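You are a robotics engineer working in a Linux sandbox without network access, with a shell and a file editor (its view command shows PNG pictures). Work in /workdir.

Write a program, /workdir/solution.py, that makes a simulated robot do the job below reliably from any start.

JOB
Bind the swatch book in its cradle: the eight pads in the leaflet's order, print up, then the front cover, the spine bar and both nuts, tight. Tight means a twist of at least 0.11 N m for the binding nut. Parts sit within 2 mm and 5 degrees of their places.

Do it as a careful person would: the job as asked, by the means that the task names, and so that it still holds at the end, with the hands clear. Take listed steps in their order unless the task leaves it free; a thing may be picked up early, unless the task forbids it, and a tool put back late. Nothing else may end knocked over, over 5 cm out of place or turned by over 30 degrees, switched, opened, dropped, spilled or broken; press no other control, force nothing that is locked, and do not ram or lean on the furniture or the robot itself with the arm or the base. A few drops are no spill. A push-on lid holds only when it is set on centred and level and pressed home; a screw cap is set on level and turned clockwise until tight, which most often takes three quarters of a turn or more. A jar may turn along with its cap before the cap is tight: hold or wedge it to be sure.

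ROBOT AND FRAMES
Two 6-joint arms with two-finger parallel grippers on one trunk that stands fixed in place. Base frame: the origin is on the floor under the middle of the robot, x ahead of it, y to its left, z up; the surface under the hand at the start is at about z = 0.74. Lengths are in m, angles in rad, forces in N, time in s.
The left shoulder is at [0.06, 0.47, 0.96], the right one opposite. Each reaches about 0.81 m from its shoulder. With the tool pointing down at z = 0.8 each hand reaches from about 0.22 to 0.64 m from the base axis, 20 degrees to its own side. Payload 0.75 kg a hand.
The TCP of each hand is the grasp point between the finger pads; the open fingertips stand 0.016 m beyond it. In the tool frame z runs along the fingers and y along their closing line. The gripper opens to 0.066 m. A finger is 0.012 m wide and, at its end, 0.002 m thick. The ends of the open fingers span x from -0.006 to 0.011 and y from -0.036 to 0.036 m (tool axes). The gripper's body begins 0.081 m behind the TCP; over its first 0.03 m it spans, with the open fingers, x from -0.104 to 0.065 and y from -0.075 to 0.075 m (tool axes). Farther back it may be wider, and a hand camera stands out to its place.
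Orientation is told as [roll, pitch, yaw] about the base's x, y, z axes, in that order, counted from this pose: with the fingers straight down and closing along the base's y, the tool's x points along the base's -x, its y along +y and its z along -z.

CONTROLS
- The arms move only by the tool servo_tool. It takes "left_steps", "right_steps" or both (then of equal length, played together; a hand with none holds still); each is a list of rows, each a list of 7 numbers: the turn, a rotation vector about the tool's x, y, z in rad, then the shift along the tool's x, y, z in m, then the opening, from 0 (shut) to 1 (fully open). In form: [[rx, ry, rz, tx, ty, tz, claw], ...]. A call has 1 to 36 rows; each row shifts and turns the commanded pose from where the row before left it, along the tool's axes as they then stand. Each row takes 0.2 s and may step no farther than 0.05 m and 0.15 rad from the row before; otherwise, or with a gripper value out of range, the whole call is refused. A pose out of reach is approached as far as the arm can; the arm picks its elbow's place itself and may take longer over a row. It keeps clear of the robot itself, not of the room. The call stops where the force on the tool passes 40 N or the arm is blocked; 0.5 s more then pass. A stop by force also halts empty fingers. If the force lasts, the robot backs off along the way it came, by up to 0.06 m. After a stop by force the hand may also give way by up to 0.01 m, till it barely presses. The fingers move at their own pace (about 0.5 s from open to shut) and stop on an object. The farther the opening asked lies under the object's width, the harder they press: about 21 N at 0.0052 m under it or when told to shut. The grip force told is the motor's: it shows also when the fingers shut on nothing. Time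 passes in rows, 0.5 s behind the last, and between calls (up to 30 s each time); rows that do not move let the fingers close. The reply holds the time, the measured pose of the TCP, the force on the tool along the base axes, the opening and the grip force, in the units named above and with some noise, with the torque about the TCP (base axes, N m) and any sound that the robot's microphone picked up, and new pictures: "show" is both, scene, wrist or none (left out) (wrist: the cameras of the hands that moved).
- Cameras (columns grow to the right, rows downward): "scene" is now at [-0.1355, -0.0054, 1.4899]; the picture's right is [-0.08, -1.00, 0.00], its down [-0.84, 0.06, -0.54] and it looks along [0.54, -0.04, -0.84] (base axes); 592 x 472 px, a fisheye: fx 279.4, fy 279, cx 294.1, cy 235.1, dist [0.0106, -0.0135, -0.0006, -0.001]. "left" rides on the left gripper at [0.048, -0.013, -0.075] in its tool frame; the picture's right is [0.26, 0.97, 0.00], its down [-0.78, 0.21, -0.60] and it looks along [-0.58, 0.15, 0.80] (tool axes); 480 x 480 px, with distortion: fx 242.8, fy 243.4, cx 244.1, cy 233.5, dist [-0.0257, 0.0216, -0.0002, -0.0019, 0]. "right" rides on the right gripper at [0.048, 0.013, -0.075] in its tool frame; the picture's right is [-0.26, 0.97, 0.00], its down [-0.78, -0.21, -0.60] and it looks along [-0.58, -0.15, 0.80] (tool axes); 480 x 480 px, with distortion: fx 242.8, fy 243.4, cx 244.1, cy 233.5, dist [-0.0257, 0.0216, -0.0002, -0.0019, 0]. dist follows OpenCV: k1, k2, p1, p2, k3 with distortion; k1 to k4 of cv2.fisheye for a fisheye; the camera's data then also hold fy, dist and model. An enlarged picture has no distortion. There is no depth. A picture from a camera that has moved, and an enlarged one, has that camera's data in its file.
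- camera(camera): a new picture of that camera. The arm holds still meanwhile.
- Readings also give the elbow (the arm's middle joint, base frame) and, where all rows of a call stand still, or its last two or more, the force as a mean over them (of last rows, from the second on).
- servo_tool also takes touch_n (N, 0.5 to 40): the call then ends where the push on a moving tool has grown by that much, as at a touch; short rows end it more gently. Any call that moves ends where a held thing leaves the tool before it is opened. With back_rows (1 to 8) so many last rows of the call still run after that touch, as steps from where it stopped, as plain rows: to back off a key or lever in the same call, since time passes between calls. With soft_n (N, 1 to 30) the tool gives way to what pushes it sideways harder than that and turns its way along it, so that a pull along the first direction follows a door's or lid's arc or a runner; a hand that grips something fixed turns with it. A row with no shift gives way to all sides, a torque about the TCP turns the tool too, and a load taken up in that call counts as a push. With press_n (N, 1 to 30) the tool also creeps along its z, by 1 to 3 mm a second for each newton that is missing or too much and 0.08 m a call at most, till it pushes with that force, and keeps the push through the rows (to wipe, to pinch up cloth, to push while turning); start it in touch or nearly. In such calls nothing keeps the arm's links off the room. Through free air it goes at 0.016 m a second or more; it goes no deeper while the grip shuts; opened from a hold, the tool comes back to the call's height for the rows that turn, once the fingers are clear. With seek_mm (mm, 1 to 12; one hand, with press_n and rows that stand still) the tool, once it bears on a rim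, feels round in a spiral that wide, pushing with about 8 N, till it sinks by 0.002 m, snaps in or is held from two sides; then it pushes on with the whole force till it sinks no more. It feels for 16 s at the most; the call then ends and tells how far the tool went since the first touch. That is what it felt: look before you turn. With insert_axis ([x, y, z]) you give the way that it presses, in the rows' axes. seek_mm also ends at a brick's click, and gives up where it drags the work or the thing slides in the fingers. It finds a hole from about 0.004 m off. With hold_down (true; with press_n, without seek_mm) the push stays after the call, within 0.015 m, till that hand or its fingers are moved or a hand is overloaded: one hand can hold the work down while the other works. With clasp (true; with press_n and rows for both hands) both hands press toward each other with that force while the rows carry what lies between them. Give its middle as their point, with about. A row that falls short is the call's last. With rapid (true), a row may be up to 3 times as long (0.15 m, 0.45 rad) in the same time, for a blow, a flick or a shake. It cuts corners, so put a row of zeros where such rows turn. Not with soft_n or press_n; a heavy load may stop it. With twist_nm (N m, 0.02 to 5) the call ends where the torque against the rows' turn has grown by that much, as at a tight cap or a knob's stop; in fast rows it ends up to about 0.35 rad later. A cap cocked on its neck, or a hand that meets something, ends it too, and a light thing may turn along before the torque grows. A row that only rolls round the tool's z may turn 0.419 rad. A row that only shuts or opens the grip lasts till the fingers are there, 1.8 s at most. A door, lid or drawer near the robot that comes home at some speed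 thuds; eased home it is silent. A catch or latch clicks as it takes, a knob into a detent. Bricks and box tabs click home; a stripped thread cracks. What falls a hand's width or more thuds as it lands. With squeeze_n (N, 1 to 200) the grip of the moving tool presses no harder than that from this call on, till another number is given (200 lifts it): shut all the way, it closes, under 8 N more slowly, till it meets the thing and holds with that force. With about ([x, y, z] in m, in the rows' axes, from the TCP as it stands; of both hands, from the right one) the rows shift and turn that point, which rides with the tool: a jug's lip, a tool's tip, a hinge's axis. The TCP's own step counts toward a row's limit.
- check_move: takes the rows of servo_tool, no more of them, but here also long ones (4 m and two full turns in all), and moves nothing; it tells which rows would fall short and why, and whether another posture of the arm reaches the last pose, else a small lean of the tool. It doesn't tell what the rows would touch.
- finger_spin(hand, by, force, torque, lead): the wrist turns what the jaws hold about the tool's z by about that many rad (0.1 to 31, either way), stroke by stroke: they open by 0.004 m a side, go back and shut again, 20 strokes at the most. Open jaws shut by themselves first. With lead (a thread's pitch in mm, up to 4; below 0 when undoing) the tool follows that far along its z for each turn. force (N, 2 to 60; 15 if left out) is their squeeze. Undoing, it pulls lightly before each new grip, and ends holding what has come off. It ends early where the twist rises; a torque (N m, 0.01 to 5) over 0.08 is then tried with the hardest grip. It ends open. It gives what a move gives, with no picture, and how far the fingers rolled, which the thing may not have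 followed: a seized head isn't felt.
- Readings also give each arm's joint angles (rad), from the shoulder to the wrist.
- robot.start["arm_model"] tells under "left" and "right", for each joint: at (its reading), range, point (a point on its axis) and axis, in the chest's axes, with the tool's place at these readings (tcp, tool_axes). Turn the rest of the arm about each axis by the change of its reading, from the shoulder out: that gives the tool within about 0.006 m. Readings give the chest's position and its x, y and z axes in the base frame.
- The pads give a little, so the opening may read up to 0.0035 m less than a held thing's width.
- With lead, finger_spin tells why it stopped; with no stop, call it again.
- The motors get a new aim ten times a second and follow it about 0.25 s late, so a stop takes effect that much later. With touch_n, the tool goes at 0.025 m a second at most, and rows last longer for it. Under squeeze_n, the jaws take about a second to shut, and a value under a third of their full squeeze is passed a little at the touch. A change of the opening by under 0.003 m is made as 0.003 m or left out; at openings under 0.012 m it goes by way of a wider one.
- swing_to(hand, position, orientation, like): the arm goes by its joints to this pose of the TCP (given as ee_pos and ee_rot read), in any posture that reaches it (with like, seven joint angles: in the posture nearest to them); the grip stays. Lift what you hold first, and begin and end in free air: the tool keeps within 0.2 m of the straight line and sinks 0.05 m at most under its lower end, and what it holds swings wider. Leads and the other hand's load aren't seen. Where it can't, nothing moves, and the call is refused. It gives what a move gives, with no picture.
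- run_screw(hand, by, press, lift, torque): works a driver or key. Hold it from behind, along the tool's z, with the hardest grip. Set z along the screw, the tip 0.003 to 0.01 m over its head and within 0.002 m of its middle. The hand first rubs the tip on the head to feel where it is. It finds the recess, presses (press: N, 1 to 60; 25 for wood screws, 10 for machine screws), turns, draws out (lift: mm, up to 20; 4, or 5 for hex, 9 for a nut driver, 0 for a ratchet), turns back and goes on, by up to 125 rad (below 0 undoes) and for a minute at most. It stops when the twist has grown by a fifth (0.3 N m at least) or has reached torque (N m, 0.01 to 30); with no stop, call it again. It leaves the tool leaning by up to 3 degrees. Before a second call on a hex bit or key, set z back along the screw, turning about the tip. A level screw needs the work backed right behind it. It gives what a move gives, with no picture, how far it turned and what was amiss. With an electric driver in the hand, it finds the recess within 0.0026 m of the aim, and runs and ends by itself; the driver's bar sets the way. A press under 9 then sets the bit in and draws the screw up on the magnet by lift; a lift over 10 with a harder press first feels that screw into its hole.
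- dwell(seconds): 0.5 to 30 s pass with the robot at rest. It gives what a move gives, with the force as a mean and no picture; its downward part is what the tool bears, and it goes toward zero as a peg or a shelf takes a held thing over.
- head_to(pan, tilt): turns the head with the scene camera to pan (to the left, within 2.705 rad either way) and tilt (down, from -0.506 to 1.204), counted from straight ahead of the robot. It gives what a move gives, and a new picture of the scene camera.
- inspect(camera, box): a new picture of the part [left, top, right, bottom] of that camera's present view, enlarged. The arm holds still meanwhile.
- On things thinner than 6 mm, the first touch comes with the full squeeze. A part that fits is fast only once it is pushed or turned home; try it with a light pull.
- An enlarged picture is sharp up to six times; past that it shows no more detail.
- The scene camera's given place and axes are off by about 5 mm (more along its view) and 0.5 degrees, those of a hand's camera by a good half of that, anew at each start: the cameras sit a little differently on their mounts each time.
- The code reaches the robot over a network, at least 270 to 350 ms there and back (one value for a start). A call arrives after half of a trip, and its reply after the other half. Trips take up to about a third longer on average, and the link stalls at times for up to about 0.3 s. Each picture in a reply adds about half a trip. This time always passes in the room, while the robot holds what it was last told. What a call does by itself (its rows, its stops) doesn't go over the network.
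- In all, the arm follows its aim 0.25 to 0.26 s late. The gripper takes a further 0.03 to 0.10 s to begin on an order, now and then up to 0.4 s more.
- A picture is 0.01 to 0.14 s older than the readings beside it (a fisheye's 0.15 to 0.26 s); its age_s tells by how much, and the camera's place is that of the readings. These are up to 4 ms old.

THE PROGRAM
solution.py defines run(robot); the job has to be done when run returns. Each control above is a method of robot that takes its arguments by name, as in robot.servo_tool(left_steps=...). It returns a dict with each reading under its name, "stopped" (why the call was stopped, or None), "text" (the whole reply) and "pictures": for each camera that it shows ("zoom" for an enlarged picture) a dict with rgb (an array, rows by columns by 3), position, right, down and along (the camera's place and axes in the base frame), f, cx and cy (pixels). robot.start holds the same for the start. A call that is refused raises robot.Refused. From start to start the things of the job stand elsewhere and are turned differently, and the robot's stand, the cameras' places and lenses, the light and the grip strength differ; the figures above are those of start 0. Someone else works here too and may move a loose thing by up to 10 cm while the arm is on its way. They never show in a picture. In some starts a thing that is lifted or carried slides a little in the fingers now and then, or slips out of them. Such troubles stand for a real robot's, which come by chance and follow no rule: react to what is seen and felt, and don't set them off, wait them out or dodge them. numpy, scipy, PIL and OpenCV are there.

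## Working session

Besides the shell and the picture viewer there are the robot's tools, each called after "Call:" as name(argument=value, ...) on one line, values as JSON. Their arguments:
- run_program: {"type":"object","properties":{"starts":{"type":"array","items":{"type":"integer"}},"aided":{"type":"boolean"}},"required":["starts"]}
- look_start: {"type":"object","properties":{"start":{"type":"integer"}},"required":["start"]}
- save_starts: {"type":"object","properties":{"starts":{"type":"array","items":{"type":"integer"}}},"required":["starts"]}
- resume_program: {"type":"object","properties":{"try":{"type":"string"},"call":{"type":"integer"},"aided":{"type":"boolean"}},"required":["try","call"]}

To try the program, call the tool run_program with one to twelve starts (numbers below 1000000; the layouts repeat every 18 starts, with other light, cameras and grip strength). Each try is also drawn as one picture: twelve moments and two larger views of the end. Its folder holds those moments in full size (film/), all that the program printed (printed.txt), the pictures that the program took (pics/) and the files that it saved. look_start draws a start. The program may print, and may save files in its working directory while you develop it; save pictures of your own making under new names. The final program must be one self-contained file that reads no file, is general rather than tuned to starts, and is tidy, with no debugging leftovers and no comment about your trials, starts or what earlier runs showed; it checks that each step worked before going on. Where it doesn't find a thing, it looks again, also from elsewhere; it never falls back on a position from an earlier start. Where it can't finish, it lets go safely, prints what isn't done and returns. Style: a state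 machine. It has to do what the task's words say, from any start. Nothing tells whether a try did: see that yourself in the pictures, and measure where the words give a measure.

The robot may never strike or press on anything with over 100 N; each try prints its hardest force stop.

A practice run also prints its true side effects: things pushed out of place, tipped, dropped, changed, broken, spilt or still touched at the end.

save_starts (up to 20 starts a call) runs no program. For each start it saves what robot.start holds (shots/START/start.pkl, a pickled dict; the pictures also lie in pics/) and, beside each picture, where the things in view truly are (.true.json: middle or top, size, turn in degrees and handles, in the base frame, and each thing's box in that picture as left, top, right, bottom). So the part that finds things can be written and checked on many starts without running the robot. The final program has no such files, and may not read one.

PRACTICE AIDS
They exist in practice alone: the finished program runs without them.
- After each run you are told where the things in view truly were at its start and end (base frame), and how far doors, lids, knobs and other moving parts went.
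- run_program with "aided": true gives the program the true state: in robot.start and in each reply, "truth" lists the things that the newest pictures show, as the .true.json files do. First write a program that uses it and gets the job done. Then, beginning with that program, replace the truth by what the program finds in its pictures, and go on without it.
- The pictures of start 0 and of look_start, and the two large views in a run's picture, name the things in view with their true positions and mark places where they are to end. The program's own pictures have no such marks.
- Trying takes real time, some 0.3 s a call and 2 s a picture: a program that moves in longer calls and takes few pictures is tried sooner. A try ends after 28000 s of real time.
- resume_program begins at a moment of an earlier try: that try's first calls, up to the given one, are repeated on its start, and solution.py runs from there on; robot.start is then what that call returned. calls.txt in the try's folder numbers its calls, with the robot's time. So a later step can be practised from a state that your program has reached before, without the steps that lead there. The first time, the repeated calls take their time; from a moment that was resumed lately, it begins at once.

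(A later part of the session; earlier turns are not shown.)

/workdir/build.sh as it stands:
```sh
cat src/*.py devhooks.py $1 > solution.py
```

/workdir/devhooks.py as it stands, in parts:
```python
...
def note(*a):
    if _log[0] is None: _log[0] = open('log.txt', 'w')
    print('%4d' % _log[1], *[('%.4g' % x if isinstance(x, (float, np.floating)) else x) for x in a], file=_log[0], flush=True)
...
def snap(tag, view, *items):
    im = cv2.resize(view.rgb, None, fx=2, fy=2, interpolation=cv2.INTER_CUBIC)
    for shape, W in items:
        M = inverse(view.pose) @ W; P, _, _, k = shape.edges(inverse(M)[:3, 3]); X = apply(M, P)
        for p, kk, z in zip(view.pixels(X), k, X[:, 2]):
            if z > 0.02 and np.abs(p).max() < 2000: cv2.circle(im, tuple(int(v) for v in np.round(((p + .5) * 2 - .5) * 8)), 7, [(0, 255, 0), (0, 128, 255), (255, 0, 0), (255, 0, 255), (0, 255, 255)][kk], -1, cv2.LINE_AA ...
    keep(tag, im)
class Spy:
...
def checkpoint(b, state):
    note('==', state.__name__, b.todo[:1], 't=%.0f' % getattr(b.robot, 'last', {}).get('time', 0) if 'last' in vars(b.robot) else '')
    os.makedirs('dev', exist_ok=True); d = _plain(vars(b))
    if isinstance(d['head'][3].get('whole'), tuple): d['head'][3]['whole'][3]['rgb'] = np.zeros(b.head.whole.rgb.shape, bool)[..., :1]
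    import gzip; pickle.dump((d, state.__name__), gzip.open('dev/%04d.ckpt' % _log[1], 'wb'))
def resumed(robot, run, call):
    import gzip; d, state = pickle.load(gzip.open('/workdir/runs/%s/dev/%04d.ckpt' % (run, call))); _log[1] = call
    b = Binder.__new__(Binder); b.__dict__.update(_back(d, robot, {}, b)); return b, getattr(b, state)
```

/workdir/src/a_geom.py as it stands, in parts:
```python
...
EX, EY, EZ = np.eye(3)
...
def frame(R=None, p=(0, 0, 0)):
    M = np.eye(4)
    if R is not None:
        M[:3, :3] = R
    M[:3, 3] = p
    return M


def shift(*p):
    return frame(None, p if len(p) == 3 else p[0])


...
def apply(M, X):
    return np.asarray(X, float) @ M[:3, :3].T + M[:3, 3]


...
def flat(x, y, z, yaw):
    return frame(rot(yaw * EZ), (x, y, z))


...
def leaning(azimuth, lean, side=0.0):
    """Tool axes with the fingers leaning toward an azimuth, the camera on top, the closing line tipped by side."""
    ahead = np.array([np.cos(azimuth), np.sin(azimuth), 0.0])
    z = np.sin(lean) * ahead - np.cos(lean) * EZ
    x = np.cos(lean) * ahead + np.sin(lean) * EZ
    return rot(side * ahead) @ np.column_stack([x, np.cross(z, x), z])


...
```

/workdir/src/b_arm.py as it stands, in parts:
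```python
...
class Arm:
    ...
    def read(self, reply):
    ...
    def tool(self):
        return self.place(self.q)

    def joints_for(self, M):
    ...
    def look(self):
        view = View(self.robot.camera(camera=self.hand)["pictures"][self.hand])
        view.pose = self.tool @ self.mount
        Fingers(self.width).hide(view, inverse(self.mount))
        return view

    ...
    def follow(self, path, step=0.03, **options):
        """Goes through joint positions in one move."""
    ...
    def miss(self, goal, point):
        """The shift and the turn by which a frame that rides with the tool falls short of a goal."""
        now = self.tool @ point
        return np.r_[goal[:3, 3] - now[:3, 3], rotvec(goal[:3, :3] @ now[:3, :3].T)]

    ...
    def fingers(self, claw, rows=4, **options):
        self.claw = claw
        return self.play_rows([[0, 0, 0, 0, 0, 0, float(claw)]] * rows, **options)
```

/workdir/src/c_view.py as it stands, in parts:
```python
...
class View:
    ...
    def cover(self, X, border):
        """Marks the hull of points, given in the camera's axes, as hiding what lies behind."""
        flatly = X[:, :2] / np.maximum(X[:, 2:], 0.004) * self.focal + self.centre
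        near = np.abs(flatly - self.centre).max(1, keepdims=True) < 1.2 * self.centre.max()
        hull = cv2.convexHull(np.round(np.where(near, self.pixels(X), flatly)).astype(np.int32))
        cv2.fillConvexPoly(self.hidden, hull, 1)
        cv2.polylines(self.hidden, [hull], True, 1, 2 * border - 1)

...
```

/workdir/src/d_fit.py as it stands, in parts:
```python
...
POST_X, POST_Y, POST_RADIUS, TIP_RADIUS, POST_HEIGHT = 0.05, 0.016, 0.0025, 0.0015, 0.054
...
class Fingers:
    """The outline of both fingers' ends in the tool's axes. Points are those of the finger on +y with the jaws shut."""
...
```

View /workdir/tmp/a.jpg

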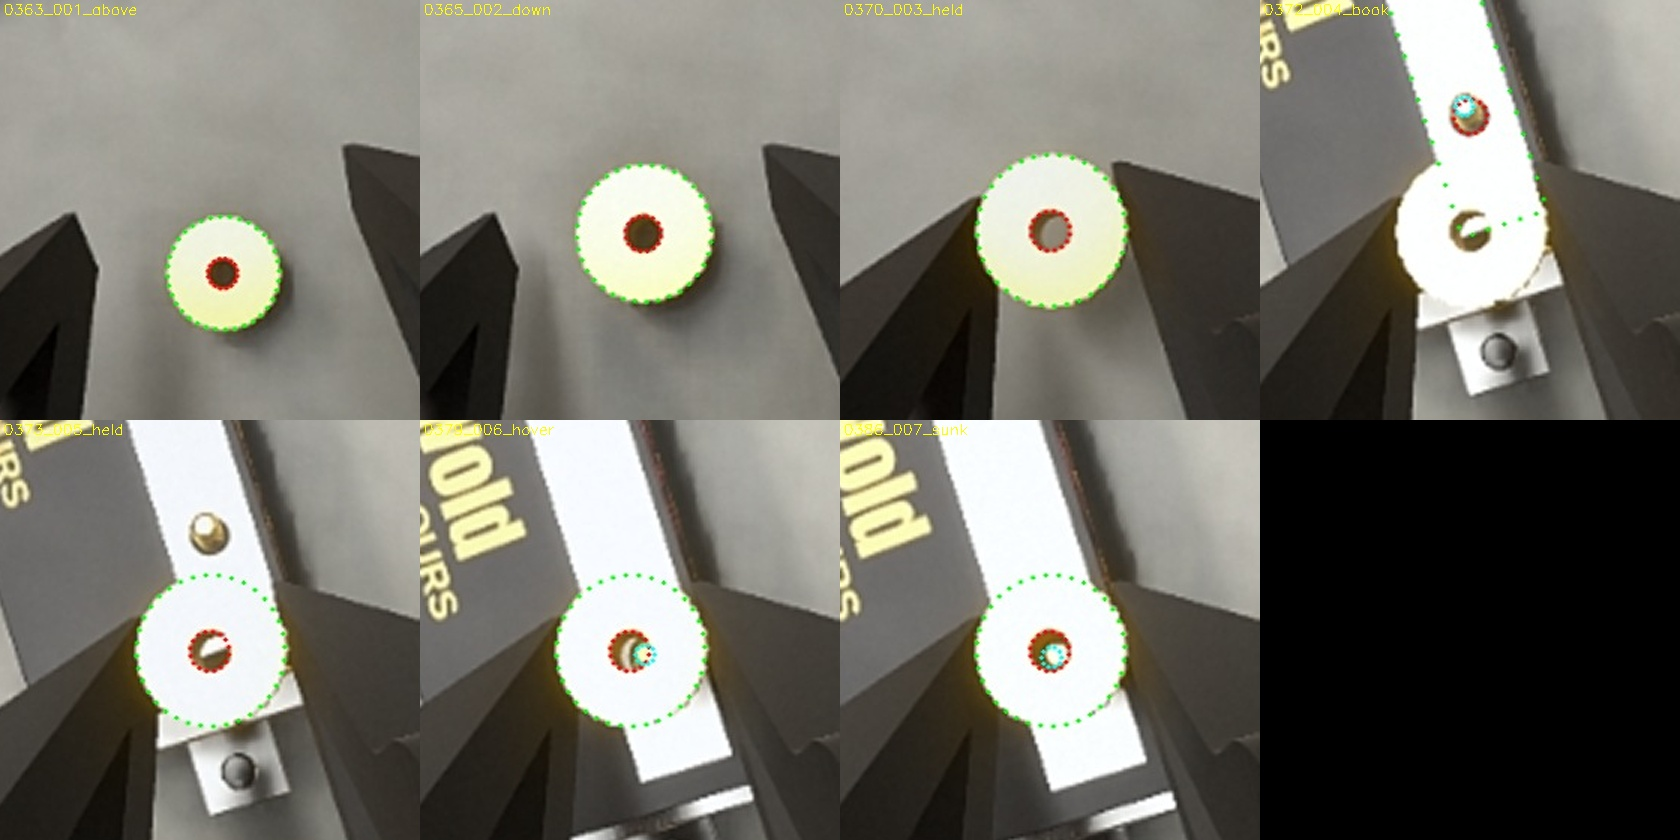

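```bash
cd /workdir && cat > e15.py <<'EOF'

def nut_grasp(lean):
    R=leaning(0,lean); return frame(R,-0.0085*EZ-R@Fingers.TOE)
def run(robot):
    robot=Spy(robot)
    b,state=resumed(robot,'026_start9',386)
    arm=b.arm; G=nut_grasp(np.radians(33))
    top=(arm.tool@b.held)[:3,3]; top[:2]=apply(b.parts['back'],[POST_X,POST_Y,POST_HEIGHT])[:2]
    toe=shift(Fingers.TOE)
    def at(az,dz=0): return flat(*(top+dz*EZ),np.radians(az))@G
    def arc(a,c,dz): return [arm.joints_for(at(x,dz)) for x in np.linspace(a,c,int(abs(a-c)/6)+2)[1:]]
    def tell(tag,az,pic=False):
        if pic:
            v=arm.look(); snap(tag,v)
            t=[t for t in robot.truth if 'nut' in t['name'] and t['centre'][2]>.79]
            note('   truth',[{k:v for k,v in x.items() if k not in('box','name','size')} for x in t])
        r=robot.last
        note(tag,arm.miss(at(az)@toe,toe)*1e3,'F',r['right_contact_force'],'M',r['right_moment'],arm.width,arm.grip)
    tell('start',85,True)
    a=85
    for k in range(12):
        arm.follow(arc(a,50,-0.002),0.02); tell('stroke',50)
        arm.fingers(0.5,3); tell('open',50,True)
        a=98
        arm.follow(arc(50,a,0.001),0.03); tell('back',a)
        arm.fingers(0,5,squeeze_n=14); tell('shut',a)
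    checkpoint(b,b.choose)
EOF
sh build.sh e15.py
```

```text
(no output)
```

Call:
resume_program(try="026_start9", call=386, aided=true)

```text
start 9: the program crashed; ended at 863 s after 1 calls; force stops 0; side effects: swatch nut0 is still touched; picture: runs/027_start9/film.png
truly, at the start (base frame, m): purple swatch pad middle [0.49, -0.215, 0.76], turned -98.0 degrees; blue swatch pad middle [0.416, 0.187, 0.76], turned -89.0 degrees; green swatch pad middle [0.584, 0.191, 0.76], turned -89.0 degrees; yellow swatch pad middle [0.324, -0.19, 0.76], turned -98.0 degrees; orange swatch pad middle [0.332, 0.185, 0.76], turned -89.0 degrees; red swatch pad middle [0.573, -0.227, 0.76], turned -98.0 degrees; pink swatch pad middle [0.5, 0.189, 0.76], turned -89.0 degrees; white swatch pad middle [0.407, -0.203, 0.76], turned -98.0 degrees; front cover middle [0.314, 0.007, 0.759], turned -105.0 degrees; spine bar middle [0.397, -0.015, 0.759], turned -105.0 degrees; binding nut middle [0.387, -0.334, 0.746], turned 117.0 degrees; binding nut middle [0.503, -0.373, 0.746], turned 95.0 degrees; cover rest middle [0.353, -0.003, 0.749], turned -105.0 degrees; pad rest middle [0.458, 0.188, 0.749], turned -89.0 degrees; back cover middle [0.518, -0.01, 0.791], turned -90.0 degrees; pad rest middle [0.449, -0.209, 0.749], turned -98.0 degrees
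truly, at the end (base frame, m): blue swatch pad middle [0.517, -0.01, 0.772], turned -90.0 degrees; green swatch pad middle [0.518, -0.01, 0.777], turned -90.0 degrees; yellow swatch pad middle [0.519, -0.011, 0.782], turned -90.0 degrees; red swatch pad middle [0.518, -0.01, 0.792], turned -90.0 degrees; pink swatch pad middle [0.518, -0.01, 0.797], turned -90.0 degrees; white swatch pad middle [0.517, -0.01, 0.802], turned -90.0 degrees; front cover middle [0.518, -0.011, 0.806], turned -89.0 degrees; spine bar middle [0.534, -0.01, 0.809], turned -90.0 degrees; binding nut middle [0.534, -0.06, 0.821], turned 132.0 degrees; back cover middle [0.518, -0.01, 0.791], turned -90.0 degrees; pad rest middle [0.449, -0.208, 0.749], turned -98.0 degrees; cover rest middle [0.353, -0.003, 0.749], turned -105.0 degrees; leaflet middle [0.747, 0.016, 0.873], turned -90.0 degrees; pad rest middle [0.458, 0.188, 0.749], turned -89.0 degrees; yellow t-shirt middle [0.508, 0.658, 0.753], its own corners (two of the hem, then the upper outer ends) [[0.302, 0.792, 0.742], [0.441, 0.493, 0.744], [0.535, 0.533, 0.741], [0.646, 0.878, 0.742]], the middle of its top edge [0.636, 0.587, 0.742], 58% lying open
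Traceback (most recent call last):
  File "solution.py", line 1263, in run
    tell('start',85,True)
    ~~~~^^^^^^^^^^^^^^^^^
  File "solution.py", line 1262, in tell
    note(tag,arm.miss(at(az)@toe,toe)*1e3,'F',r['right_contact_force'],'M',r['right_moment'],arm.width,arm.grip)
                                              ~^^^^^^^^^^^^^^^^^^^^^^^
KeyError: 'right_contact_force'
```

```bash
cd /workdir && cat runs/027_start9/log.txt | cut -c1-220
```

```text
 387    truth [{'centre': [0.534, -0.06, 0.821], 'yaw': 132.0, 'tilt': 1, 'foot_top_z': [0.815, 0.827]}]
```

```bash
cd /workdir && python3 - <<'EOF'
s=open('e15.py').read()
s=s.replace("""    def tell(tag,az,pic=False):
""","""    def tell(tag,az,pic=False):
        r=robot.last if 'last' in vars(robot) else robot.start
""").replace("        r=robot.last\n        note","        note").replace("r['right_contact_force']","r.get('right_contact_force')").replace("r['right_moment']","r.get('right_moment')")
open('e15.py','w').write(s)
EOF
sh build.sh e15.py
```

```text
(no output)
```

Call:
resume_program(try="026_start9", call=386, aided=true)

```text
start 9: the program ran to its end; ended at 1027 s after 61 calls; force stops 0; side effects: swatch nut0 is still touched; picture: runs/028_start9/film.png
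truly, at the start (base frame, m): purple swatch pad middle [0.49, -0.215, 0.76], turned -98.0 degrees; blue swatch pad middle [0.416, 0.187, 0.76], turned -89.0 degrees; green swatch pad middle [0.584, 0.191, 0.76], turned -89.0 degrees; yellow swatch pad middle [0.324, -0.19, 0.76], turned -98.0 degrees; orange swatch pad middle [0.332, 0.185, 0.76], turned -89.0 degrees; red swatch pad middle [0.573, -0.227, 0.76], turned -98.0 degrees; pink swatch pad middle [0.5, 0.189, 0.76], turned -89.0 degrees; white swatch pad middle [0.407, -0.203, 0.76], turned -98.0 degrees; front cover middle [0.314, 0.007, 0.759], turned -105.0 degrees; spine bar middle [0.397, -0.015, 0.759], turned -105.0 degrees; binding nut middle [0.387, -0.334, 0.746], turned 117.0 degrees; binding nut middle [0.503, -0.373, 0.746], turned 95.0 degrees; cover rest middle [0.353, -0.003, 0.749], turned -105.0 degrees; pad rest middle [0.458, 0.188, 0.749], turned -89.0 degrees; back cover middle [0.518, -0.01, 0.791], turned -90.0 degrees; pad rest middle [0.449, -0.209, 0.749], turned -98.0 degrees
truly, at the end (base frame, m): purple swatch pad middle [0.518, -0.01, 0.768], turned -90.0 degrees; yellow swatch pad middle [0.518, -0.011, 0.782], turned -90.0 degrees; orange swatch pad middle [0.517, -0.011, 0.787], turned -90.0 degrees; red swatch pad middle [0.517, -0.011, 0.792], turned -90.0 degrees; pink swatch pad middle [0.517, -0.01, 0.797], turned -90.0 degrees; white swatch pad middle [0.516, -0.01, 0.802], turned -90.0 degrees; front cover middle [0.516, -0.011, 0.806], turned -90.0 degrees; spine bar middle [0.532, -0.01, 0.809], turned -90.0 degrees; binding nut middle [0.533, -0.061, 0.821], turned -61.0 degrees; back cover middle [0.517, -0.011, 0.791], turned -90.0 degrees; pad rest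 middle [0.449, -0.208, 0.749], turned -98.0 degrees; cover rest middle [0.353, -0.003, 0.749], turned -105.0 degrees; leaflet middle [0.747, 0.016, 0.873], turned -90.0 degrees; pad rest middle [0.458, 0.188, 0.749], turned -89.0 degrees; yellow t-shirt middle [0.508, 0.658, 0.753], its own corners (two of the hem, then the upper outer ends) [[0.302, 0.792, 0.742], [0.441, 0.493, 0.744], [0.535, 0.533, 0.741], [0.646, 0.878, 0.742]], the middle of its top edge [0.636, 0.587, 0.742], 58% lying open
```

```bash
cd /workdir && cat runs/028_start9/log.txt | cut -c1-220
```

```text
 387    truth [{'centre': [0.534, -0.06, 0.821], 'yaw': 132.0, 'tilt': 1, 'foot_top_z': [0.815, 0.827]}]
 387 start [ -1.22   0.64   0.32 -11.39   5.62  13.77] F [-2.1, -1.1, 7.8] M [-0.1, 0.25, 0.13] 0.0192 12.7
 388 stroke [-3.34  0.06  0.79 -1.46 10.56 -1.08] F [6.8, 4.6, 1.3] M [-0.09, 0.24, 0.04] 0.0192 13.1
 390    truth [{'centre': [0.534, -0.06, 0.821], 'yaw': 100.0, 'tilt': 0, 'foot_top_z': [0.815, 0.827]}]
 390 open [-1.18 -1.12  1.97  1.91 10.02  0.06] F [4.9, 4.1, -2.0] M [0.06, -0.01, -0.04] 0.0332 0.1
 391 back [ 2.67 -2.9  -0.78 -0.96 -3.15  2.35] F [-11.4, -6.9, 1.3] M [0.09, -0.11, -0.14] 0.0332 0
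 392 shut [ 0.52 -2.64 -1.18  0.94 -1.53  1.38] F [-10.7, -6.8, 0.2] M [0.14, -0.18, -0.15] 0.0192 12.7
 393 stroke [-1.73 -1.68 -0.35 -2.72  4.75 -7.82] F [8.7, 6.9, 0.8] M [-0.04, 0.23, 0.03] 0.0192 12.5
 395    truth [{'centre': [0.533, -0.06, 0.821], 'yaw': 53.0, 'tilt': 0, 'foot_top_z': [0.815, 0.827]}]
 395 open [-0.1  -0.27  2.1   0.62  0.29 -5.86] F [5.0, 3.8, -0.6] M [-0.05, 0.09, 0.02] 0.0332 0.1
 396 back [ 2.24 -0.5   0.18  4.58 -2.87  6.77] F [-10.7, -7.1, 1.3] M [0.01, -0.15, -0.04] 0.0332 0
 397 shut [ 1.03 -0.23  0.44  3.98 -3.65  2.43] F [-5.4, -3.1, 0.8] M [-0.05, 0.12, 0.02] 0.0192 12.1
 398 stroke [-0.52  0.02  1.99  1.15  3.4  -5.18] F [2.2, 2.0, 2.8] M [0.01, 0.01, -0.02] 0.0192 12
 400    truth [{'centre': [0.534, -0.06, 0.821], 'yaw': 6.0, 'tilt': 0, 'foot_top_z': [0.815, 0.827]}]
 400 open [-0.47  0.13  1.93  1.74  3.21 -3.32] F [0.8, 0.8, -1.5] M [0.09, -0.12, -0.04] 0.0332 0
 401 back [ 0.95  0.21  0.43  3.1  -6.62  6.06] F [-11.2, -6.9, 1.3] M [0.05, -0.14, -0.07] 0.0332 0
 402 shut [-0.36 -0.39  0.12  2.6  -4.68 -1.  ] F [4.4, 1.8, 2.4] M [-0.16, 0.21, 0.13] 0.0192 12.1
 403 stroke [-1.21 -0.2   0.5  -0.4   3.98 -7.13] F [7.8, 6.9, 1.4] M [-0.05, 0.16, 0.03] 0.0192 11.8
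 405    truth [{'centre': [0.534, -0.06, 0.821], 'yaw': -41.0, 'tilt': 0, 'foot_top_z': [0.815, 0.827]}]
 405 open [-1.46  1.01  0.76  2.31  2.63  2.92] F [4.5, 3.9, -0.7] M [0.01, 0.06, -0.04] 0.0332 0
 406 back [ 0.07 -0.59  0.18  8.09 -3.11  4.45] F [-11.9, -6.1, 0.7] M [0.09, -0.12, -0.11] 0.0332 0
 407 shut [-0.81 -0.75  0.31  5.04 -4.3   0.49] F [5.6, 3.2, 3.6] M [-0.16, 0.21, 0.15] 0.0192 12
 408 stroke [-0.75 -0.07  0.98  3.4   4.53 -6.37] F [7.0, 5.7, 1.7] M [-0.03, 0.23, 0.05] 0.0192 12.5
 410    truth [{'centre': [0.534, -0.06, 0.821], 'yaw': -89.0, 'tilt': 0, 'foot_top_z': [0.815, 0.827]}]
 410 open [ 0.2   0.82  2.13  5.    1.29 -4.74] F [4.9, 3.8, -0.7] M [-0.06, 0.12, 0.0] 0.0332 0.1
 411 back [ 0.91  0.4   0.3   7.03 -1.88  8.42] F [-11.6, -7.4, 2.1] M [0.11, -0.15, -0.07] 0.0332 0
 412 shut [-0.15  0.71  0.9   4.81 -0.15 -1.12] F [-4.5, -1.4, 1.1] M [-0.05, -0.07, 0.01] 0.0192 12.1
 413 stroke [-0.35  0.79  1.67  4.44  1.69 -5.73] F [6.2, 5.9, 1.0] M [-0.04, 0.18, 0.05] 0.0192 11.7
 415    truth [{'centre': [0.534, -0.06, 0.821], 'yaw': -137.0, 'tilt': 0, 'foot_top_z': [0.815, 0.827]}]
 415 open [-0.12  2.26  3.59 10.96  6.08 -6.64] F [4.9, 4.6, -0.1] M [-0.1, 0.2, 0.01] 0.0332 0.2
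 416 back [-0.36  0.84  1.17  5.08 -0.38  3.26] F [-10.8, -7.3, 0.9] M [0.12, -0.11, -0.12] 0.0332 0
 417 shut [-0.97  0.43  0.73  3.24  1.97 -5.69] F [2.5, 1.3, 1.2] M [-0.13, 0.23, 0.13] 0.0189 12.5
 418 stroke [-0.95  0.49  1.43  2.5   1.08 -2.85] F [7.1, 4.7, 1.3] M [-0.09, 0.19, 0.06] 0.0189 11.8
 420    truth [{'centre': [0.534, -0.06, 0.821], 'yaw': 173.0, 'tilt': 0, 'foot_top_z': [0.815, 0.827]}]
 420 open [-0.91  2.18  3.12  8.99  4.8  -1.25] F [6.2, 4.7, -1.3] M [-0.06, 0.17, 0.03] 0.0329 0
 421 back [ 0.32 -0.23 -0.13  5.79 -1.63  1.45] F [-10.8, -6.3, 1.3] M [0.07, -0.12, -0.13] 0.0329 0
 422 shut [-0.71 -0.52 -0.09  2.47  5.   -3.19] F [-3.8, -2.6, 1.9] M [-0.04, -0.11, 0.01] 0.0186 13
 423 stroke [-0.86 -0.32  0.62  1.34 12.88  0.43] F [9.3, 7.4, 0.4] M [-0.01, 0.24, 0.01] 0.0183 11.1
 425    truth [{'centre': [0.534, -0.061, 0.821], 'yaw': 120.0, 'tilt': 0, 'foot_top_z': [0.815, 0.827]}]
 425 open [ 1.5   1.81  3.78  9.08  6.24 -1.16] F [1.8, 1.0, -1.4] M [0.17, -0.13, -0.06] 0.0332 0.1
 426 back [-0.01  0.33 -0.67 -3.88 -3.69 -1.03] F [-11.5, -6.5, 0.8] M [0.08, -0.11, -0.1] 0.0332 0.1
 427 shut [-0.43 -0.01 -1.01 -2.6   1.49 -7.04] F [-8.8, -5.2, 1.3] M [0.17, -0.04, -0.1] 0.018 12.6
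 428 stroke [-0.35  0.34 -0.8  -1.42  6.91  2.74] F [7.2, 4.7, 2.6] M [0.08, 0.22, 0.0] 0.018 12.7
 430    truth [{'centre': [0.534, -0.061, 0.82], 'yaw': 72.0, 'tilt': 0, 'foot_top_z': [0.814, 0.826]}]
 430 open [0.81 1.83 1.76 2.93 6.35 3.57] F [3.2, 1.7, -0.4] M [0.03, -0.03, 0.0] 0.0329 0.1
 431 back [ 0.93 -0.78 -0.39 -6.74 -3.57 -6.28] F [-12.8, -6.5, 1.0] M [0.08, -0.14, -0.13] 0.0329 0
 432 shut [ 0.27 -0.8  -0.54 -8.65 -2.07 -8.24] F [-4.4, -2.2, 0.6] M [-0.06, -0.09, 0.01] 0.0183 12
 433 stroke [-0.96 -0.45  0.08 -5.82  2.16  7.4 ] F [7.2, 6.5, 2.9] M [-0.02, 0.18, 0.02] 0.018 12.6
 435    truth [{'centre': [0.533, -0.061, 0.82], 'yaw': 26.0, 'tilt': 0, 'foot_top_z': [0.814, 0.826]}]
 435 open [ 0.58  1.09  1.56  1.75 -2.92  3.12] F [1.9, -0.3, -0.2] M [0.15, -0.16, -0.07] 0.0329 0.1
 436 back [ 1.19 -0.35 -0.27 -8.46 -7.76 -4.59] F [-11.8, -6.9, 1.8] M [0.06, -0.12, -0.09] 0.0329 0.1
 437 shut [ 0.07 -0.09 -0.1  -3.92 -4.35 -5.21] F [-10.9, -6.4, 1.2] M [0.12, -0.12, -0.16] 0.0183 12.6
 438 stroke [-0.82  0.05  0.51 -2.55 -2.73  6.57] F [5.3, 3.4, 1.3] M [-0.02, 0.15, 0.03] 0.018 12.5
 440    truth [{'centre': [0.534, -0.061, 0.82], 'yaw': -19.0, 'tilt': 0, 'foot_top_z': [0.814, 0.826]}]
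 440 open [ 1.15  0.83  2.31  2.46 -6.29  8.25] F [5.9, 4.7, -0.5] M [-0.09, 0.21, -0.01] 0.0329 0.2
 441 back [ 1.74 -1.99 -1.13 -5.35 -5.18 -1.24] F [-10.6, -7.0, 0.8] M [0.1, -0.09, -0.07] 0.0329 0
 442 shut [ 0.93 -2.11 -1.16 -8.15  0.61 -8.06] F [-3.7, -2.1, 0.8] M [-0.13, 0.0, 0.06] 0.0183 11.9
 443 stroke [-1.37 -1.56 -0.53 -9.55 13.08 -1.52] F [12.0, 9.9, 0.4] M [-0.06, 0.21, 0.01] 0.018 12.1
 445    truth [{'centre': [0.533, -0.061, 0.82], 'yaw': -62.0, 'tilt': 0, 'foot_top_z': [0.814, 0.826]}]
 445 open [ 0.21  0.01  1.71 -3.61  6.8  -1.13] F [3.6, 3.7, -1.1] M [0.15, -0.15, -0.05] 0.0329 0.1
 446 back [  2.34  -0.4   -0.67  -2.1  -10.39  -3.26] F [-10.8, -6.0, 0.7] M [0.05, -0.14, -0.1] 0.0329 0
 447 shut [ 0.69  0.53 -0.86 -3.52 -7.61 -3.06] F [-11.1, -6.1, 1.2] M [-0.01, -0.24, -0.08] 0.018 13.1
 447 == choose [] t=1027
```

```bash
cd /workdir && python3 - <<'EOF'
s=open('e15.py').read()
s=s.replace("resumed(robot,'026_start9',386)","resumed(robot,'028_start9',447)")
s=s.replace("top=(arm.tool@b.held)[:3,3];","top=(arm.tool@b.held)[:3,3]; top[2]=0.8247;")
s=s.replace("tell('start',85,True)\n    a=85","a=98").replace("range(12)","range(36)")
s=s.replace("        a=98\n        arm","        top[2]=max(top[2]-0.0001,0.8217)\n        arm").replace("; tell('back',a)","")
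s=s.replace("tell('shut',a)","tell('shut',a); checkpoint(b,b.choose)")
open('e16.py','w').write(s)
EOF
sh build.sh e16.py
```

```text
(no output)
```

Call:
resume_program(try="028_start9", call=447, aided=true)

```text
start 9: the program ran to its end; ended at 1523 s after 180 calls; force stops 0; side effects: swatch nut0 is still touched; picture: runs/029_start9/film.png
truly, at the start (base frame, m): purple swatch pad middle [0.49, -0.215, 0.76], turned -98.0 degrees; blue swatch pad middle [0.416, 0.187, 0.76], turned -89.0 degrees; green swatch pad middle [0.584, 0.191, 0.76], turned -89.0 degrees; yellow swatch pad middle [0.324, -0.19, 0.76], turned -98.0 degrees; orange swatch pad middle [0.332, 0.185, 0.76], turned -89.0 degrees; red swatch pad middle [0.573, -0.227, 0.76], turned -98.0 degrees; pink swatch pad middle [0.5, 0.189, 0.76], turned -89.0 degrees; white swatch pad middle [0.407, -0.203, 0.76], turned -98.0 degrees; front cover middle [0.314, 0.007, 0.759], turned -105.0 degrees; spine bar middle [0.397, -0.015, 0.759], turned -105.0 degrees; binding nut middle [0.387, -0.334, 0.746], turned 117.0 degrees; binding nut middle [0.503, -0.373, 0.746], turned 95.0 degrees; cover rest middle [0.353, -0.003, 0.749], turned -105.0 degrees; pad rest middle [0.458, 0.188, 0.749], turned -89.0 degrees; back cover middle [0.518, -0.01, 0.791], turned -90.0 degrees; pad rest middle [0.449, -0.209, 0.749], turned -98.0 degrees
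truly, at the end (base frame, m): purple swatch pad middle [0.518, -0.01, 0.768], turned -90.0 degrees; yellow swatch pad middle [0.517, -0.011, 0.782], turned -90.0 degrees; orange swatch pad middle [0.516, -0.01, 0.787], turned -90.0 degrees; pink swatch pad middle [0.517, -0.01, 0.797], turned -90.0 degrees; white swatch pad middle [0.516, -0.01, 0.802], turned -90.0 degrees; front cover middle [0.516, -0.011, 0.806], turned -90.0 degrees; spine bar middle [0.533, -0.01, 0.809], turned -91.0 degrees; binding nut middle [0.533, -0.061, 0.817], turned 124.0 degrees; back cover middle [0.517, -0.011, 0.791], turned -90.0 degrees; pad rest middle [0.449, -0.208, 0.749], turned -98.0 degrees; cover rest middle [0.353, -0.003, 0.749], turned -105.0 degrees; leaflet middle [0.747, 0.016, 0.873], turned -90.0 degrees; pad rest middle [0.458, 0.188, 0.749], turned -89.0 degrees; yellow t-shirt middle [0.508, 0.658, 0.753], its own corners (two of the hem, then the upper outer ends) [[0.302, 0.792, 0.742], [0.441, 0.493, 0.744], [0.535, 0.533, 0.741], [0.646, 0.878, 0.742]], the middle of its top edge [0.636, 0.587, 0.742], 58% lying open
```

```bash
cd /workdir && cat runs/029_start9/log.txt | grep -v "==" | grep -v " open\| shut" | cut -c1-150 | sed 's/.centre.//; s/.foot_top_z.//' | paste - - 
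```

```text
 448 stroke [-0.45  0.55 -0.41 -1.77  0.7   5.35] F [6.7, 4.5, 3.7] M [-0.07, 0.21, 0.05] 0.018 12	 450    truth [{: [0.534, -0.06, 0.82], 'yaw': -108.0, 'tilt': 0, : [0.814, 0.826]}]
 453 stroke [-1.37 -0.93  0.41 -5.59  1.03  2.69] F [10.1, 8.2, 0.8] M [-0.05, 0.27, 0.02] 0.018 13.2	 455    truth [{: [0.533, -0.061, 0.82], 'yaw': -154.0, 'tilt': 0, : [0.814, 0.826]}]
 458 stroke [-0.43  0.28  2.11  0.9  -2.82  6.06] F [5.0, 4.2, 1.3] M [-0.02, 0.19, 0.04] 0.018 11.1	 460    truth [{: [0.534, -0.061, 0.82], 'yaw': 162.0, 'tilt': 0, : [0.814, 0.826]}]
 463 stroke [-2.01 -1.45 -1.26 -5.54  7.72  7.54] F [9.2, 7.0, 2.1] M [-0.01, 0.25, 0.02] 0.018 12.7	 465    truth [{: [0.533, -0.061, 0.82], 'yaw': 117.0, 'tilt': 0, : [0.814, 0.826]}]
 468 stroke [-1.52 -0.75 -0.3  -7.99  1.46  5.76] F [6.9, 6.4, 2.0] M [-0.09, 0.21, 0.01] 0.018 12.4	 470    truth [{: [0.534, -0.061, 0.82], 'yaw': 71.0, 'tilt': 0, : [0.814, 0.826]}]
 473 stroke [-1.32 -0.72  0.58 -8.25  1.7   5.28] F [9.0, 6.3, 2.8] M [-0.07, 0.29, 0.02] 0.018 12.9	 475    truth [{: [0.533, -0.061, 0.82], 'yaw': 27.0, 'tilt': 0, : [0.814, 0.826]}]
 478 stroke [-1.17 -0.79  0.5  -2.33  1.17  5.01] F [8.4, 7.3, 0.8] M [0.0, 0.24, -0.02] 0.018 11.5	 480    truth [{: [0.533, -0.061, 0.819], 'yaw': -18.0, 'tilt': 0, : [0.813, 0.825]}]
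 483 stroke [-1.32 -0.57 -0.65 -3.83  3.06  3.51] F [6.4, 6.1, 3.4] M [-0.07, 0.2, 0.01] 0.018 12.8	 485    truth [{: [0.534, -0.061, 0.819], 'yaw': -63.0, 'tilt': 0, : [0.813, 0.825]}]
 488 stroke [-1.37 -0.9  -0.22 -2.94  2.19  6.1 ] F [8.2, 7.3, 2.1] M [0.04, 0.15, 0.03] 0.018 13.2	 490    truth [{: [0.533, -0.061, 0.819], 'yaw': -109.0, 'tilt': 0, : [0.813, 0.825]}]
 493 stroke [-1.26 -0.97  0.43 -7.36 -0.57  6.2 ] F [6.9, 5.9, 4.1] M [-0.08, 0.23, 0.02] 0.018 12.6	 495    truth [{: [0.533, -0.061, 0.819], 'yaw': -153.0, 'tilt': 0, : [0.813, 0.825]}]
 498 stroke [-1.21 -0.12  0.42 -2.36 -0.68 -0.34] F [5.8, 4.2, 4.2] M [-0.11, 0.26, 0.06] 0.018 12.5	 500    truth [{: [0.534, -0.06, 0.819], 'yaw': 162.0, 'tilt': 0, : [0.813, 0.825]}]
 503 stroke [-0.84  0.04  1.54 -1.1   1.3  -0.51] F [5.7, 4.9, 3.1] M [-0.05, 0.21, 0.05] 0.018 11.8	 505    truth [{: [0.534, -0.06, 0.819], 'yaw': 117.0, 'tilt': 0, : [0.813, 0.825]}]
 508 stroke [-1.31 -1.28 -0.23  0.72  7.58  3.2 ] F [9.8, 7.7, 2.4] M [-0.07, 0.24, 0.01] 0.018 11.7	 510    truth [{: [0.533, -0.061, 0.819], 'yaw': 72.0, 'tilt': 0, : [0.813, 0.825]}]
 513 stroke [-1.02 -0.59 -0.76 -6.04  0.02  3.75] F [10.1, 8.4, 1.7] M [-0.04, 0.24, 0.04] 0.018 11.9	 515    truth [{: [0.533, -0.061, 0.819], 'yaw': 27.0, 'tilt': 0, : [0.813, 0.825]}]
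 518 stroke [-1.39 -0.41 -0.03 -6.46 -5.93  9.31] F [5.0, 4.5, 4.8] M [-0.05, 0.21, 0.04] 0.018 13.4	 520    truth [{: [0.534, -0.06, 0.819], 'yaw': -18.0, 'tilt': 0, : [0.813, 0.825]}]
 523 stroke [-0.99 -0.72  0.94 -4.92  2.66  5.14] F [9.5, 8.8, -0.4] M [-0.02, 0.2, 0.03] 0.018 12.8	 525    truth [{: [0.533, -0.061, 0.819], 'yaw': -63.0, 'tilt': 0, : [0.813, 0.825]}]
 528 stroke [-1.51 -0.92 -0.62 -0.42 -1.4   1.54] F [8.9, 6.4, 2.7] M [-0.01, 0.14, 0.04] 0.018 12.5	 530    truth [{: [0.533, -0.061, 0.818], 'yaw': -108.0, 'tilt': 0, : [0.812, 0.824]}]
 533 stroke [-1.11 -0.45  0.07 -3.99  3.67  6.85] F [9.6, 6.6, 3.7] M [-0.02, 0.25, 0.02] 0.018 12.7	 535    truth [{: [0.533, -0.061, 0.818], 'yaw': -153.0, 'tilt': 0, : [0.812, 0.824]}]
 538 stroke [-1.21 -0.71  0.15 -0.09 -2.9  13.01] F [7.7, 5.7, 3.6] M [-0.04, 0.25, 0.02] 0.018 13.2	 540    truth [{: [0.533, -0.061, 0.818], 'yaw': 161.0, 'tilt': 0, : [0.812, 0.824]}]
 543 stroke [ -1.88  -1.51  -0.41 -12.31  -1.38   9.51] F [6.9, 4.4, 4.1] M [-0.07, 0.25, 0.02] 0.018 12.6	 545    truth [{: [0.533, -0.061, 0.818], 'yaw': 117.0, 'tilt': 0, : [0.812, 0.824]}]
 548 stroke [ -2.09  -1.82  -1.15 -15.34   5.86   3.93] F [11.9, 8.6, 1.5] M [-0.02, 0.2, 0.03] 0.018 12.7	 550    truth [{: [0.533, -0.061, 0.818], 'yaw': 71.0, 'tilt': 0, : [0.812, 0.824]}]
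 553 stroke [-0.79 -0.37  0.58 -3.09  2.88  5.15] F [10.6, 8.5, 2.1] M [-0.02, 0.26, 0.01] 0.018 13	 555    truth [{: [0.533, -0.061, 0.818], 'yaw': 27.0, 'tilt': 0, : [0.812, 0.824]}]
 558 stroke [-0.8  -0.07 -0.1  -2.03 -1.06  6.14] F [6.6, 5.4, 4.5] M [-0.07, 0.25, 0.04] 0.018 12.5	 560    truth [{: [0.533, -0.061, 0.818], 'yaw': -18.0, 'tilt': 0, : [0.812, 0.824]}]
 563 stroke [-1.54 -0.98 -0.04 -6.21  3.34  4.95] F [7.7, 5.9, 2.2] M [0.03, 0.2, -0.01] 0.018 13.2	 565    truth [{: [0.533, -0.061, 0.818], 'yaw': -64.0, 'tilt': 0, : [0.812, 0.824]}]
 568 stroke [-0.84 -0.52  0.28 -1.45  2.79  7.65] F [7.5, 6.3, 2.1] M [-0.05, 0.3, 0.04] 0.018 13	 570    truth [{: [0.533, -0.061, 0.818], 'yaw': -108.0, 'tilt': 0, : [0.812, 0.824]}]
 573 stroke [-1.82 -1.31 -1.15 -8.56 -0.12  0.36] F [8.5, 6.4, 2.8] M [-0.02, 0.21, 0.0] 0.018 12.3	 575    truth [{: [0.533, -0.061, 0.818], 'yaw': -154.0, 'tilt': 0, : [0.812, 0.824]}]
 578 stroke [-0.74 -0.22  0.76 -7.62  4.97  4.08] F [11.4, 9.4, 0.8] M [-0.02, 0.2, 0.01] 0.018 11	 580    truth [{: [0.533, -0.061, 0.817], 'yaw': 162.0, 'tilt': 0, : [0.811, 0.823]}]
 583 stroke [-0.55  0.06  0.39  0.91  0.78  6.26] F [8.7, 7.3, 2.8] M [0.02, 0.24, -0.02] 0.018 12.9	 585    truth [{: [0.533, -0.061, 0.817], 'yaw': 117.0, 'tilt': 0, : [0.811, 0.823]}]
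 588 stroke [ -2.3   -1.92  -1.81 -12.58   9.57   3.74] F [12.1, 9.0, 2.4] M [-0.01, 0.17, 0.01] 0.018 12.7	 590    truth [{: [0.533, -0.061, 0.817], 'yaw': 71.0, 'tilt': 0, : [0.811, 0.823]}]
 593 stroke [-0.53  0.3   1.24  0.77  0.94 -0.28] F [9.7, 9.1, 2.3] M [-0.06, 0.26, 0.08] 0.018 12.6	 595    truth [{: [0.533, -0.061, 0.817], 'yaw': 27.0, 'tilt': 0, : [0.811, 0.823]}]
 598 stroke [-1.34 -0.79 -0.46 -4.51  0.83  4.34] F [9.2, 7.3, 2.9] M [-0.09, 0.23, 0.04] 0.018 13	 600    truth [{: [0.533, -0.061, 0.817], 'yaw': -18.0, 'tilt': 0, : [0.811, 0.823]}]
 603 stroke [-1.05 -1.47 -0.35 -6.64  8.47  4.4 ] F [10.6, 9.3, 1.5] M [-0.05, 0.2, -0.03] 0.018 12.6	 605    truth [{: [0.533, -0.061, 0.817], 'yaw': -62.0, 'tilt': 0, : [0.811, 0.823]}]
 608 stroke [-0.38  0.27  0.85 -0.97 -5.35  7.84] F [5.7, 5.2, 4.2] M [-0.05, 0.26, 0.02] 0.018 11.6	 610    truth [{: [0.534, -0.06, 0.817], 'yaw': -108.0, 'tilt': 0, : [0.811, 0.823]}]
 613 stroke [-2.05 -1.89 -0.93 -7.48  9.25  5.36] F [13.9, 10.9, 2.2] M [0.0, 0.21, 0.01] 0.018 12.3	 615    truth [{: [0.533, -0.061, 0.817], 'yaw': -154.0, 'tilt': 0, : [0.811, 0.823]}]
 618 stroke [-0.38 -0.78 -0.1  -8.22  6.22  2.98] F [11.1, 10.2, 1.8] M [-0.05, 0.23, -0.02] 0.018 12.3	 620    truth [{: [0.533, -0.061, 0.817], 'yaw': 163.0, 'tilt': 0, : [0.811, 0.823]}]
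 623 stroke [-1.04 -0.24 -0.61  0.47  6.01 -0.73] F [8.3, 5.9, 3.6] M [-0.04, 0.24, 0.12] 0.0183 14.3	 625    truth [{: [0.534, -0.061, 0.817], 'yaw': 124.0, 'tilt': 0, : [0.811, 0.823]}]
```

```bash
cd /workdir && ls runs/029_start9/dev | tail -3 && cat > e17.py <<'EOF'

def nut_grasp(lean):
    R=leaning(0,lean); return frame(R,-0.0085*EZ-R@Fingers.TOE)
def run(robot):
    robot=Spy(robot)
    b,state=resumed(robot,'029_start9',627)
    arm=b.arm; G=nut_grasp(np.radians(33))
    top=(arm.tool@b.held)[:3,3]; top[2]=0.8217; top[:2]=apply(b.parts['back'],[POST_X,POST_Y,POST_HEIGHT])[:2]
    toe=shift(Fingers.TOE)
    def at(az,dz=0): return flat(*(top+dz*EZ),np.radians(az))@G
    def arc(a,c,dz): return [arm.joints_for(at(x,dz)) for x in np.linspace(a,c,int(abs(a-c)/6)+2)[1:]]
    def tell(tag,az,pic=False):
        r=robot.last
        if pic:
            v=arm.look(); snap(tag,v)
            t=[t for t in robot.truth if ('nut' in t['name'] or 'bar' in t['name'] or 'back' in t['name']) and t['centre'][2]>.78]
            note('   truth',[(x['centre'],x['yaw'],x.get('tilt')) for x in t])
        else: note(tag,arm.miss(at(az)@toe,toe)*1e3,'F',r.get('right_contact_force'),'M',r.get('right_moment'),arm.width,arm.grip,'lag',(arm.q-arm.aim)*1e3)
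    for k,sq in enumerate([14,14,14,18,18,24,24,200,200,200]):
        if k: arm.fingers(0,5,squeeze_n=sq)
        note('squeeze',sq,arm.width,arm.grip)
        for a,c in ((98,82),(82,66),(66,50)):
            arm.follow(arc(a,c,-0.002),0.02); tell('stroke',c)
        arm.fingers(0.5,3); tell('open',50); tell('open',50,True)
        arm.follow(arc(50,98,0.001),0.03)
EOF
sh build.sh e17.py
```

```text
0622.ckpt
0625_036_open.jpg
0627.ckpt
```

Call:
resume_program(try="029_start9", call=627, aided=true)

```text
start 9: the program ran to its end; ended at 1680 s after 69 calls; force stops 0; side effects: none; picture: runs/030_start9/film.png
truly, at the start (base frame, m): purple swatch pad middle [0.49, -0.215, 0.76], turned -98.0 degrees; blue swatch pad middle [0.416, 0.187, 0.76], turned -89.0 degrees; green swatch pad middle [0.584, 0.191, 0.76], turned -89.0 degrees; yellow swatch pad middle [0.324, -0.19, 0.76], turned -98.0 degrees; orange swatch pad middle [0.332, 0.185, 0.76], turned -89.0 degrees; red swatch pad middle [0.573, -0.227, 0.76], turned -98.0 degrees; pink swatch pad middle [0.5, 0.189, 0.76], turned -89.0 degrees; white swatch pad middle [0.407, -0.203, 0.76], turned -98.0 degrees; front cover middle [0.314, 0.007, 0.759], turned -105.0 degrees; spine bar middle [0.397, -0.015, 0.759], turned -105.0 degrees; binding nut middle [0.387, -0.334, 0.746], turned 117.0 degrees; binding nut middle [0.503, -0.373, 0.746], turned 95.0 degrees; cover rest middle [0.353, -0.003, 0.749], turned -105.0 degrees; pad rest middle [0.458, 0.188, 0.749], turned -89.0 degrees; back cover middle [0.518, -0.01, 0.791], turned -90.0 degrees; pad rest middle [0.449, -0.209, 0.749], turned -98.0 degrees
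truly, at the end (base frame, m): purple swatch pad middle [0.518, -0.01, 0.767], turned -90.0 degrees; blue swatch pad middle [0.517, -0.01, 0.772], turned -90.0 degrees; yellow swatch pad middle [0.518, -0.011, 0.782], turned -90.0 degrees; orange swatch pad middle [0.517, -0.01, 0.787], turned -90.0 degrees; pink swatch pad middle [0.517, -0.01, 0.797], turned -90.0 degrees; white swatch pad middle [0.517, -0.009, 0.802], turned -90.0 degrees; front cover middle [0.517, -0.01, 0.806], turned -90.0 degrees; spine bar middle [0.534, -0.009, 0.809], turned -91.0 degrees; binding nut middle [0.534, -0.06, 0.817], turned -2.0 degrees; back cover middle [0.518, -0.01, 0.79], turned -90.0 degrees; pad rest middle [0.449, -0.208, 0.749], turned -98.0 degrees; cover rest middle [0.353, -0.003, 0.749], turned -105.0 degrees; leaflet middle [0.747, 0.016, 0.873], turned -90.0 degrees; pad rest middle [0.458, 0.188, 0.749], turned -89.0 degrees; yellow t-shirt middle [0.508, 0.658, 0.753], its own corners (two of the hem, then the upper outer ends) [[0.302, 0.792, 0.742], [0.441, 0.493, 0.744], [0.535, 0.533, 0.741], [0.646, 0.878, 0.742]], the middle of its top edge [0.636, 0.587, 0.742], 58% lying open
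```

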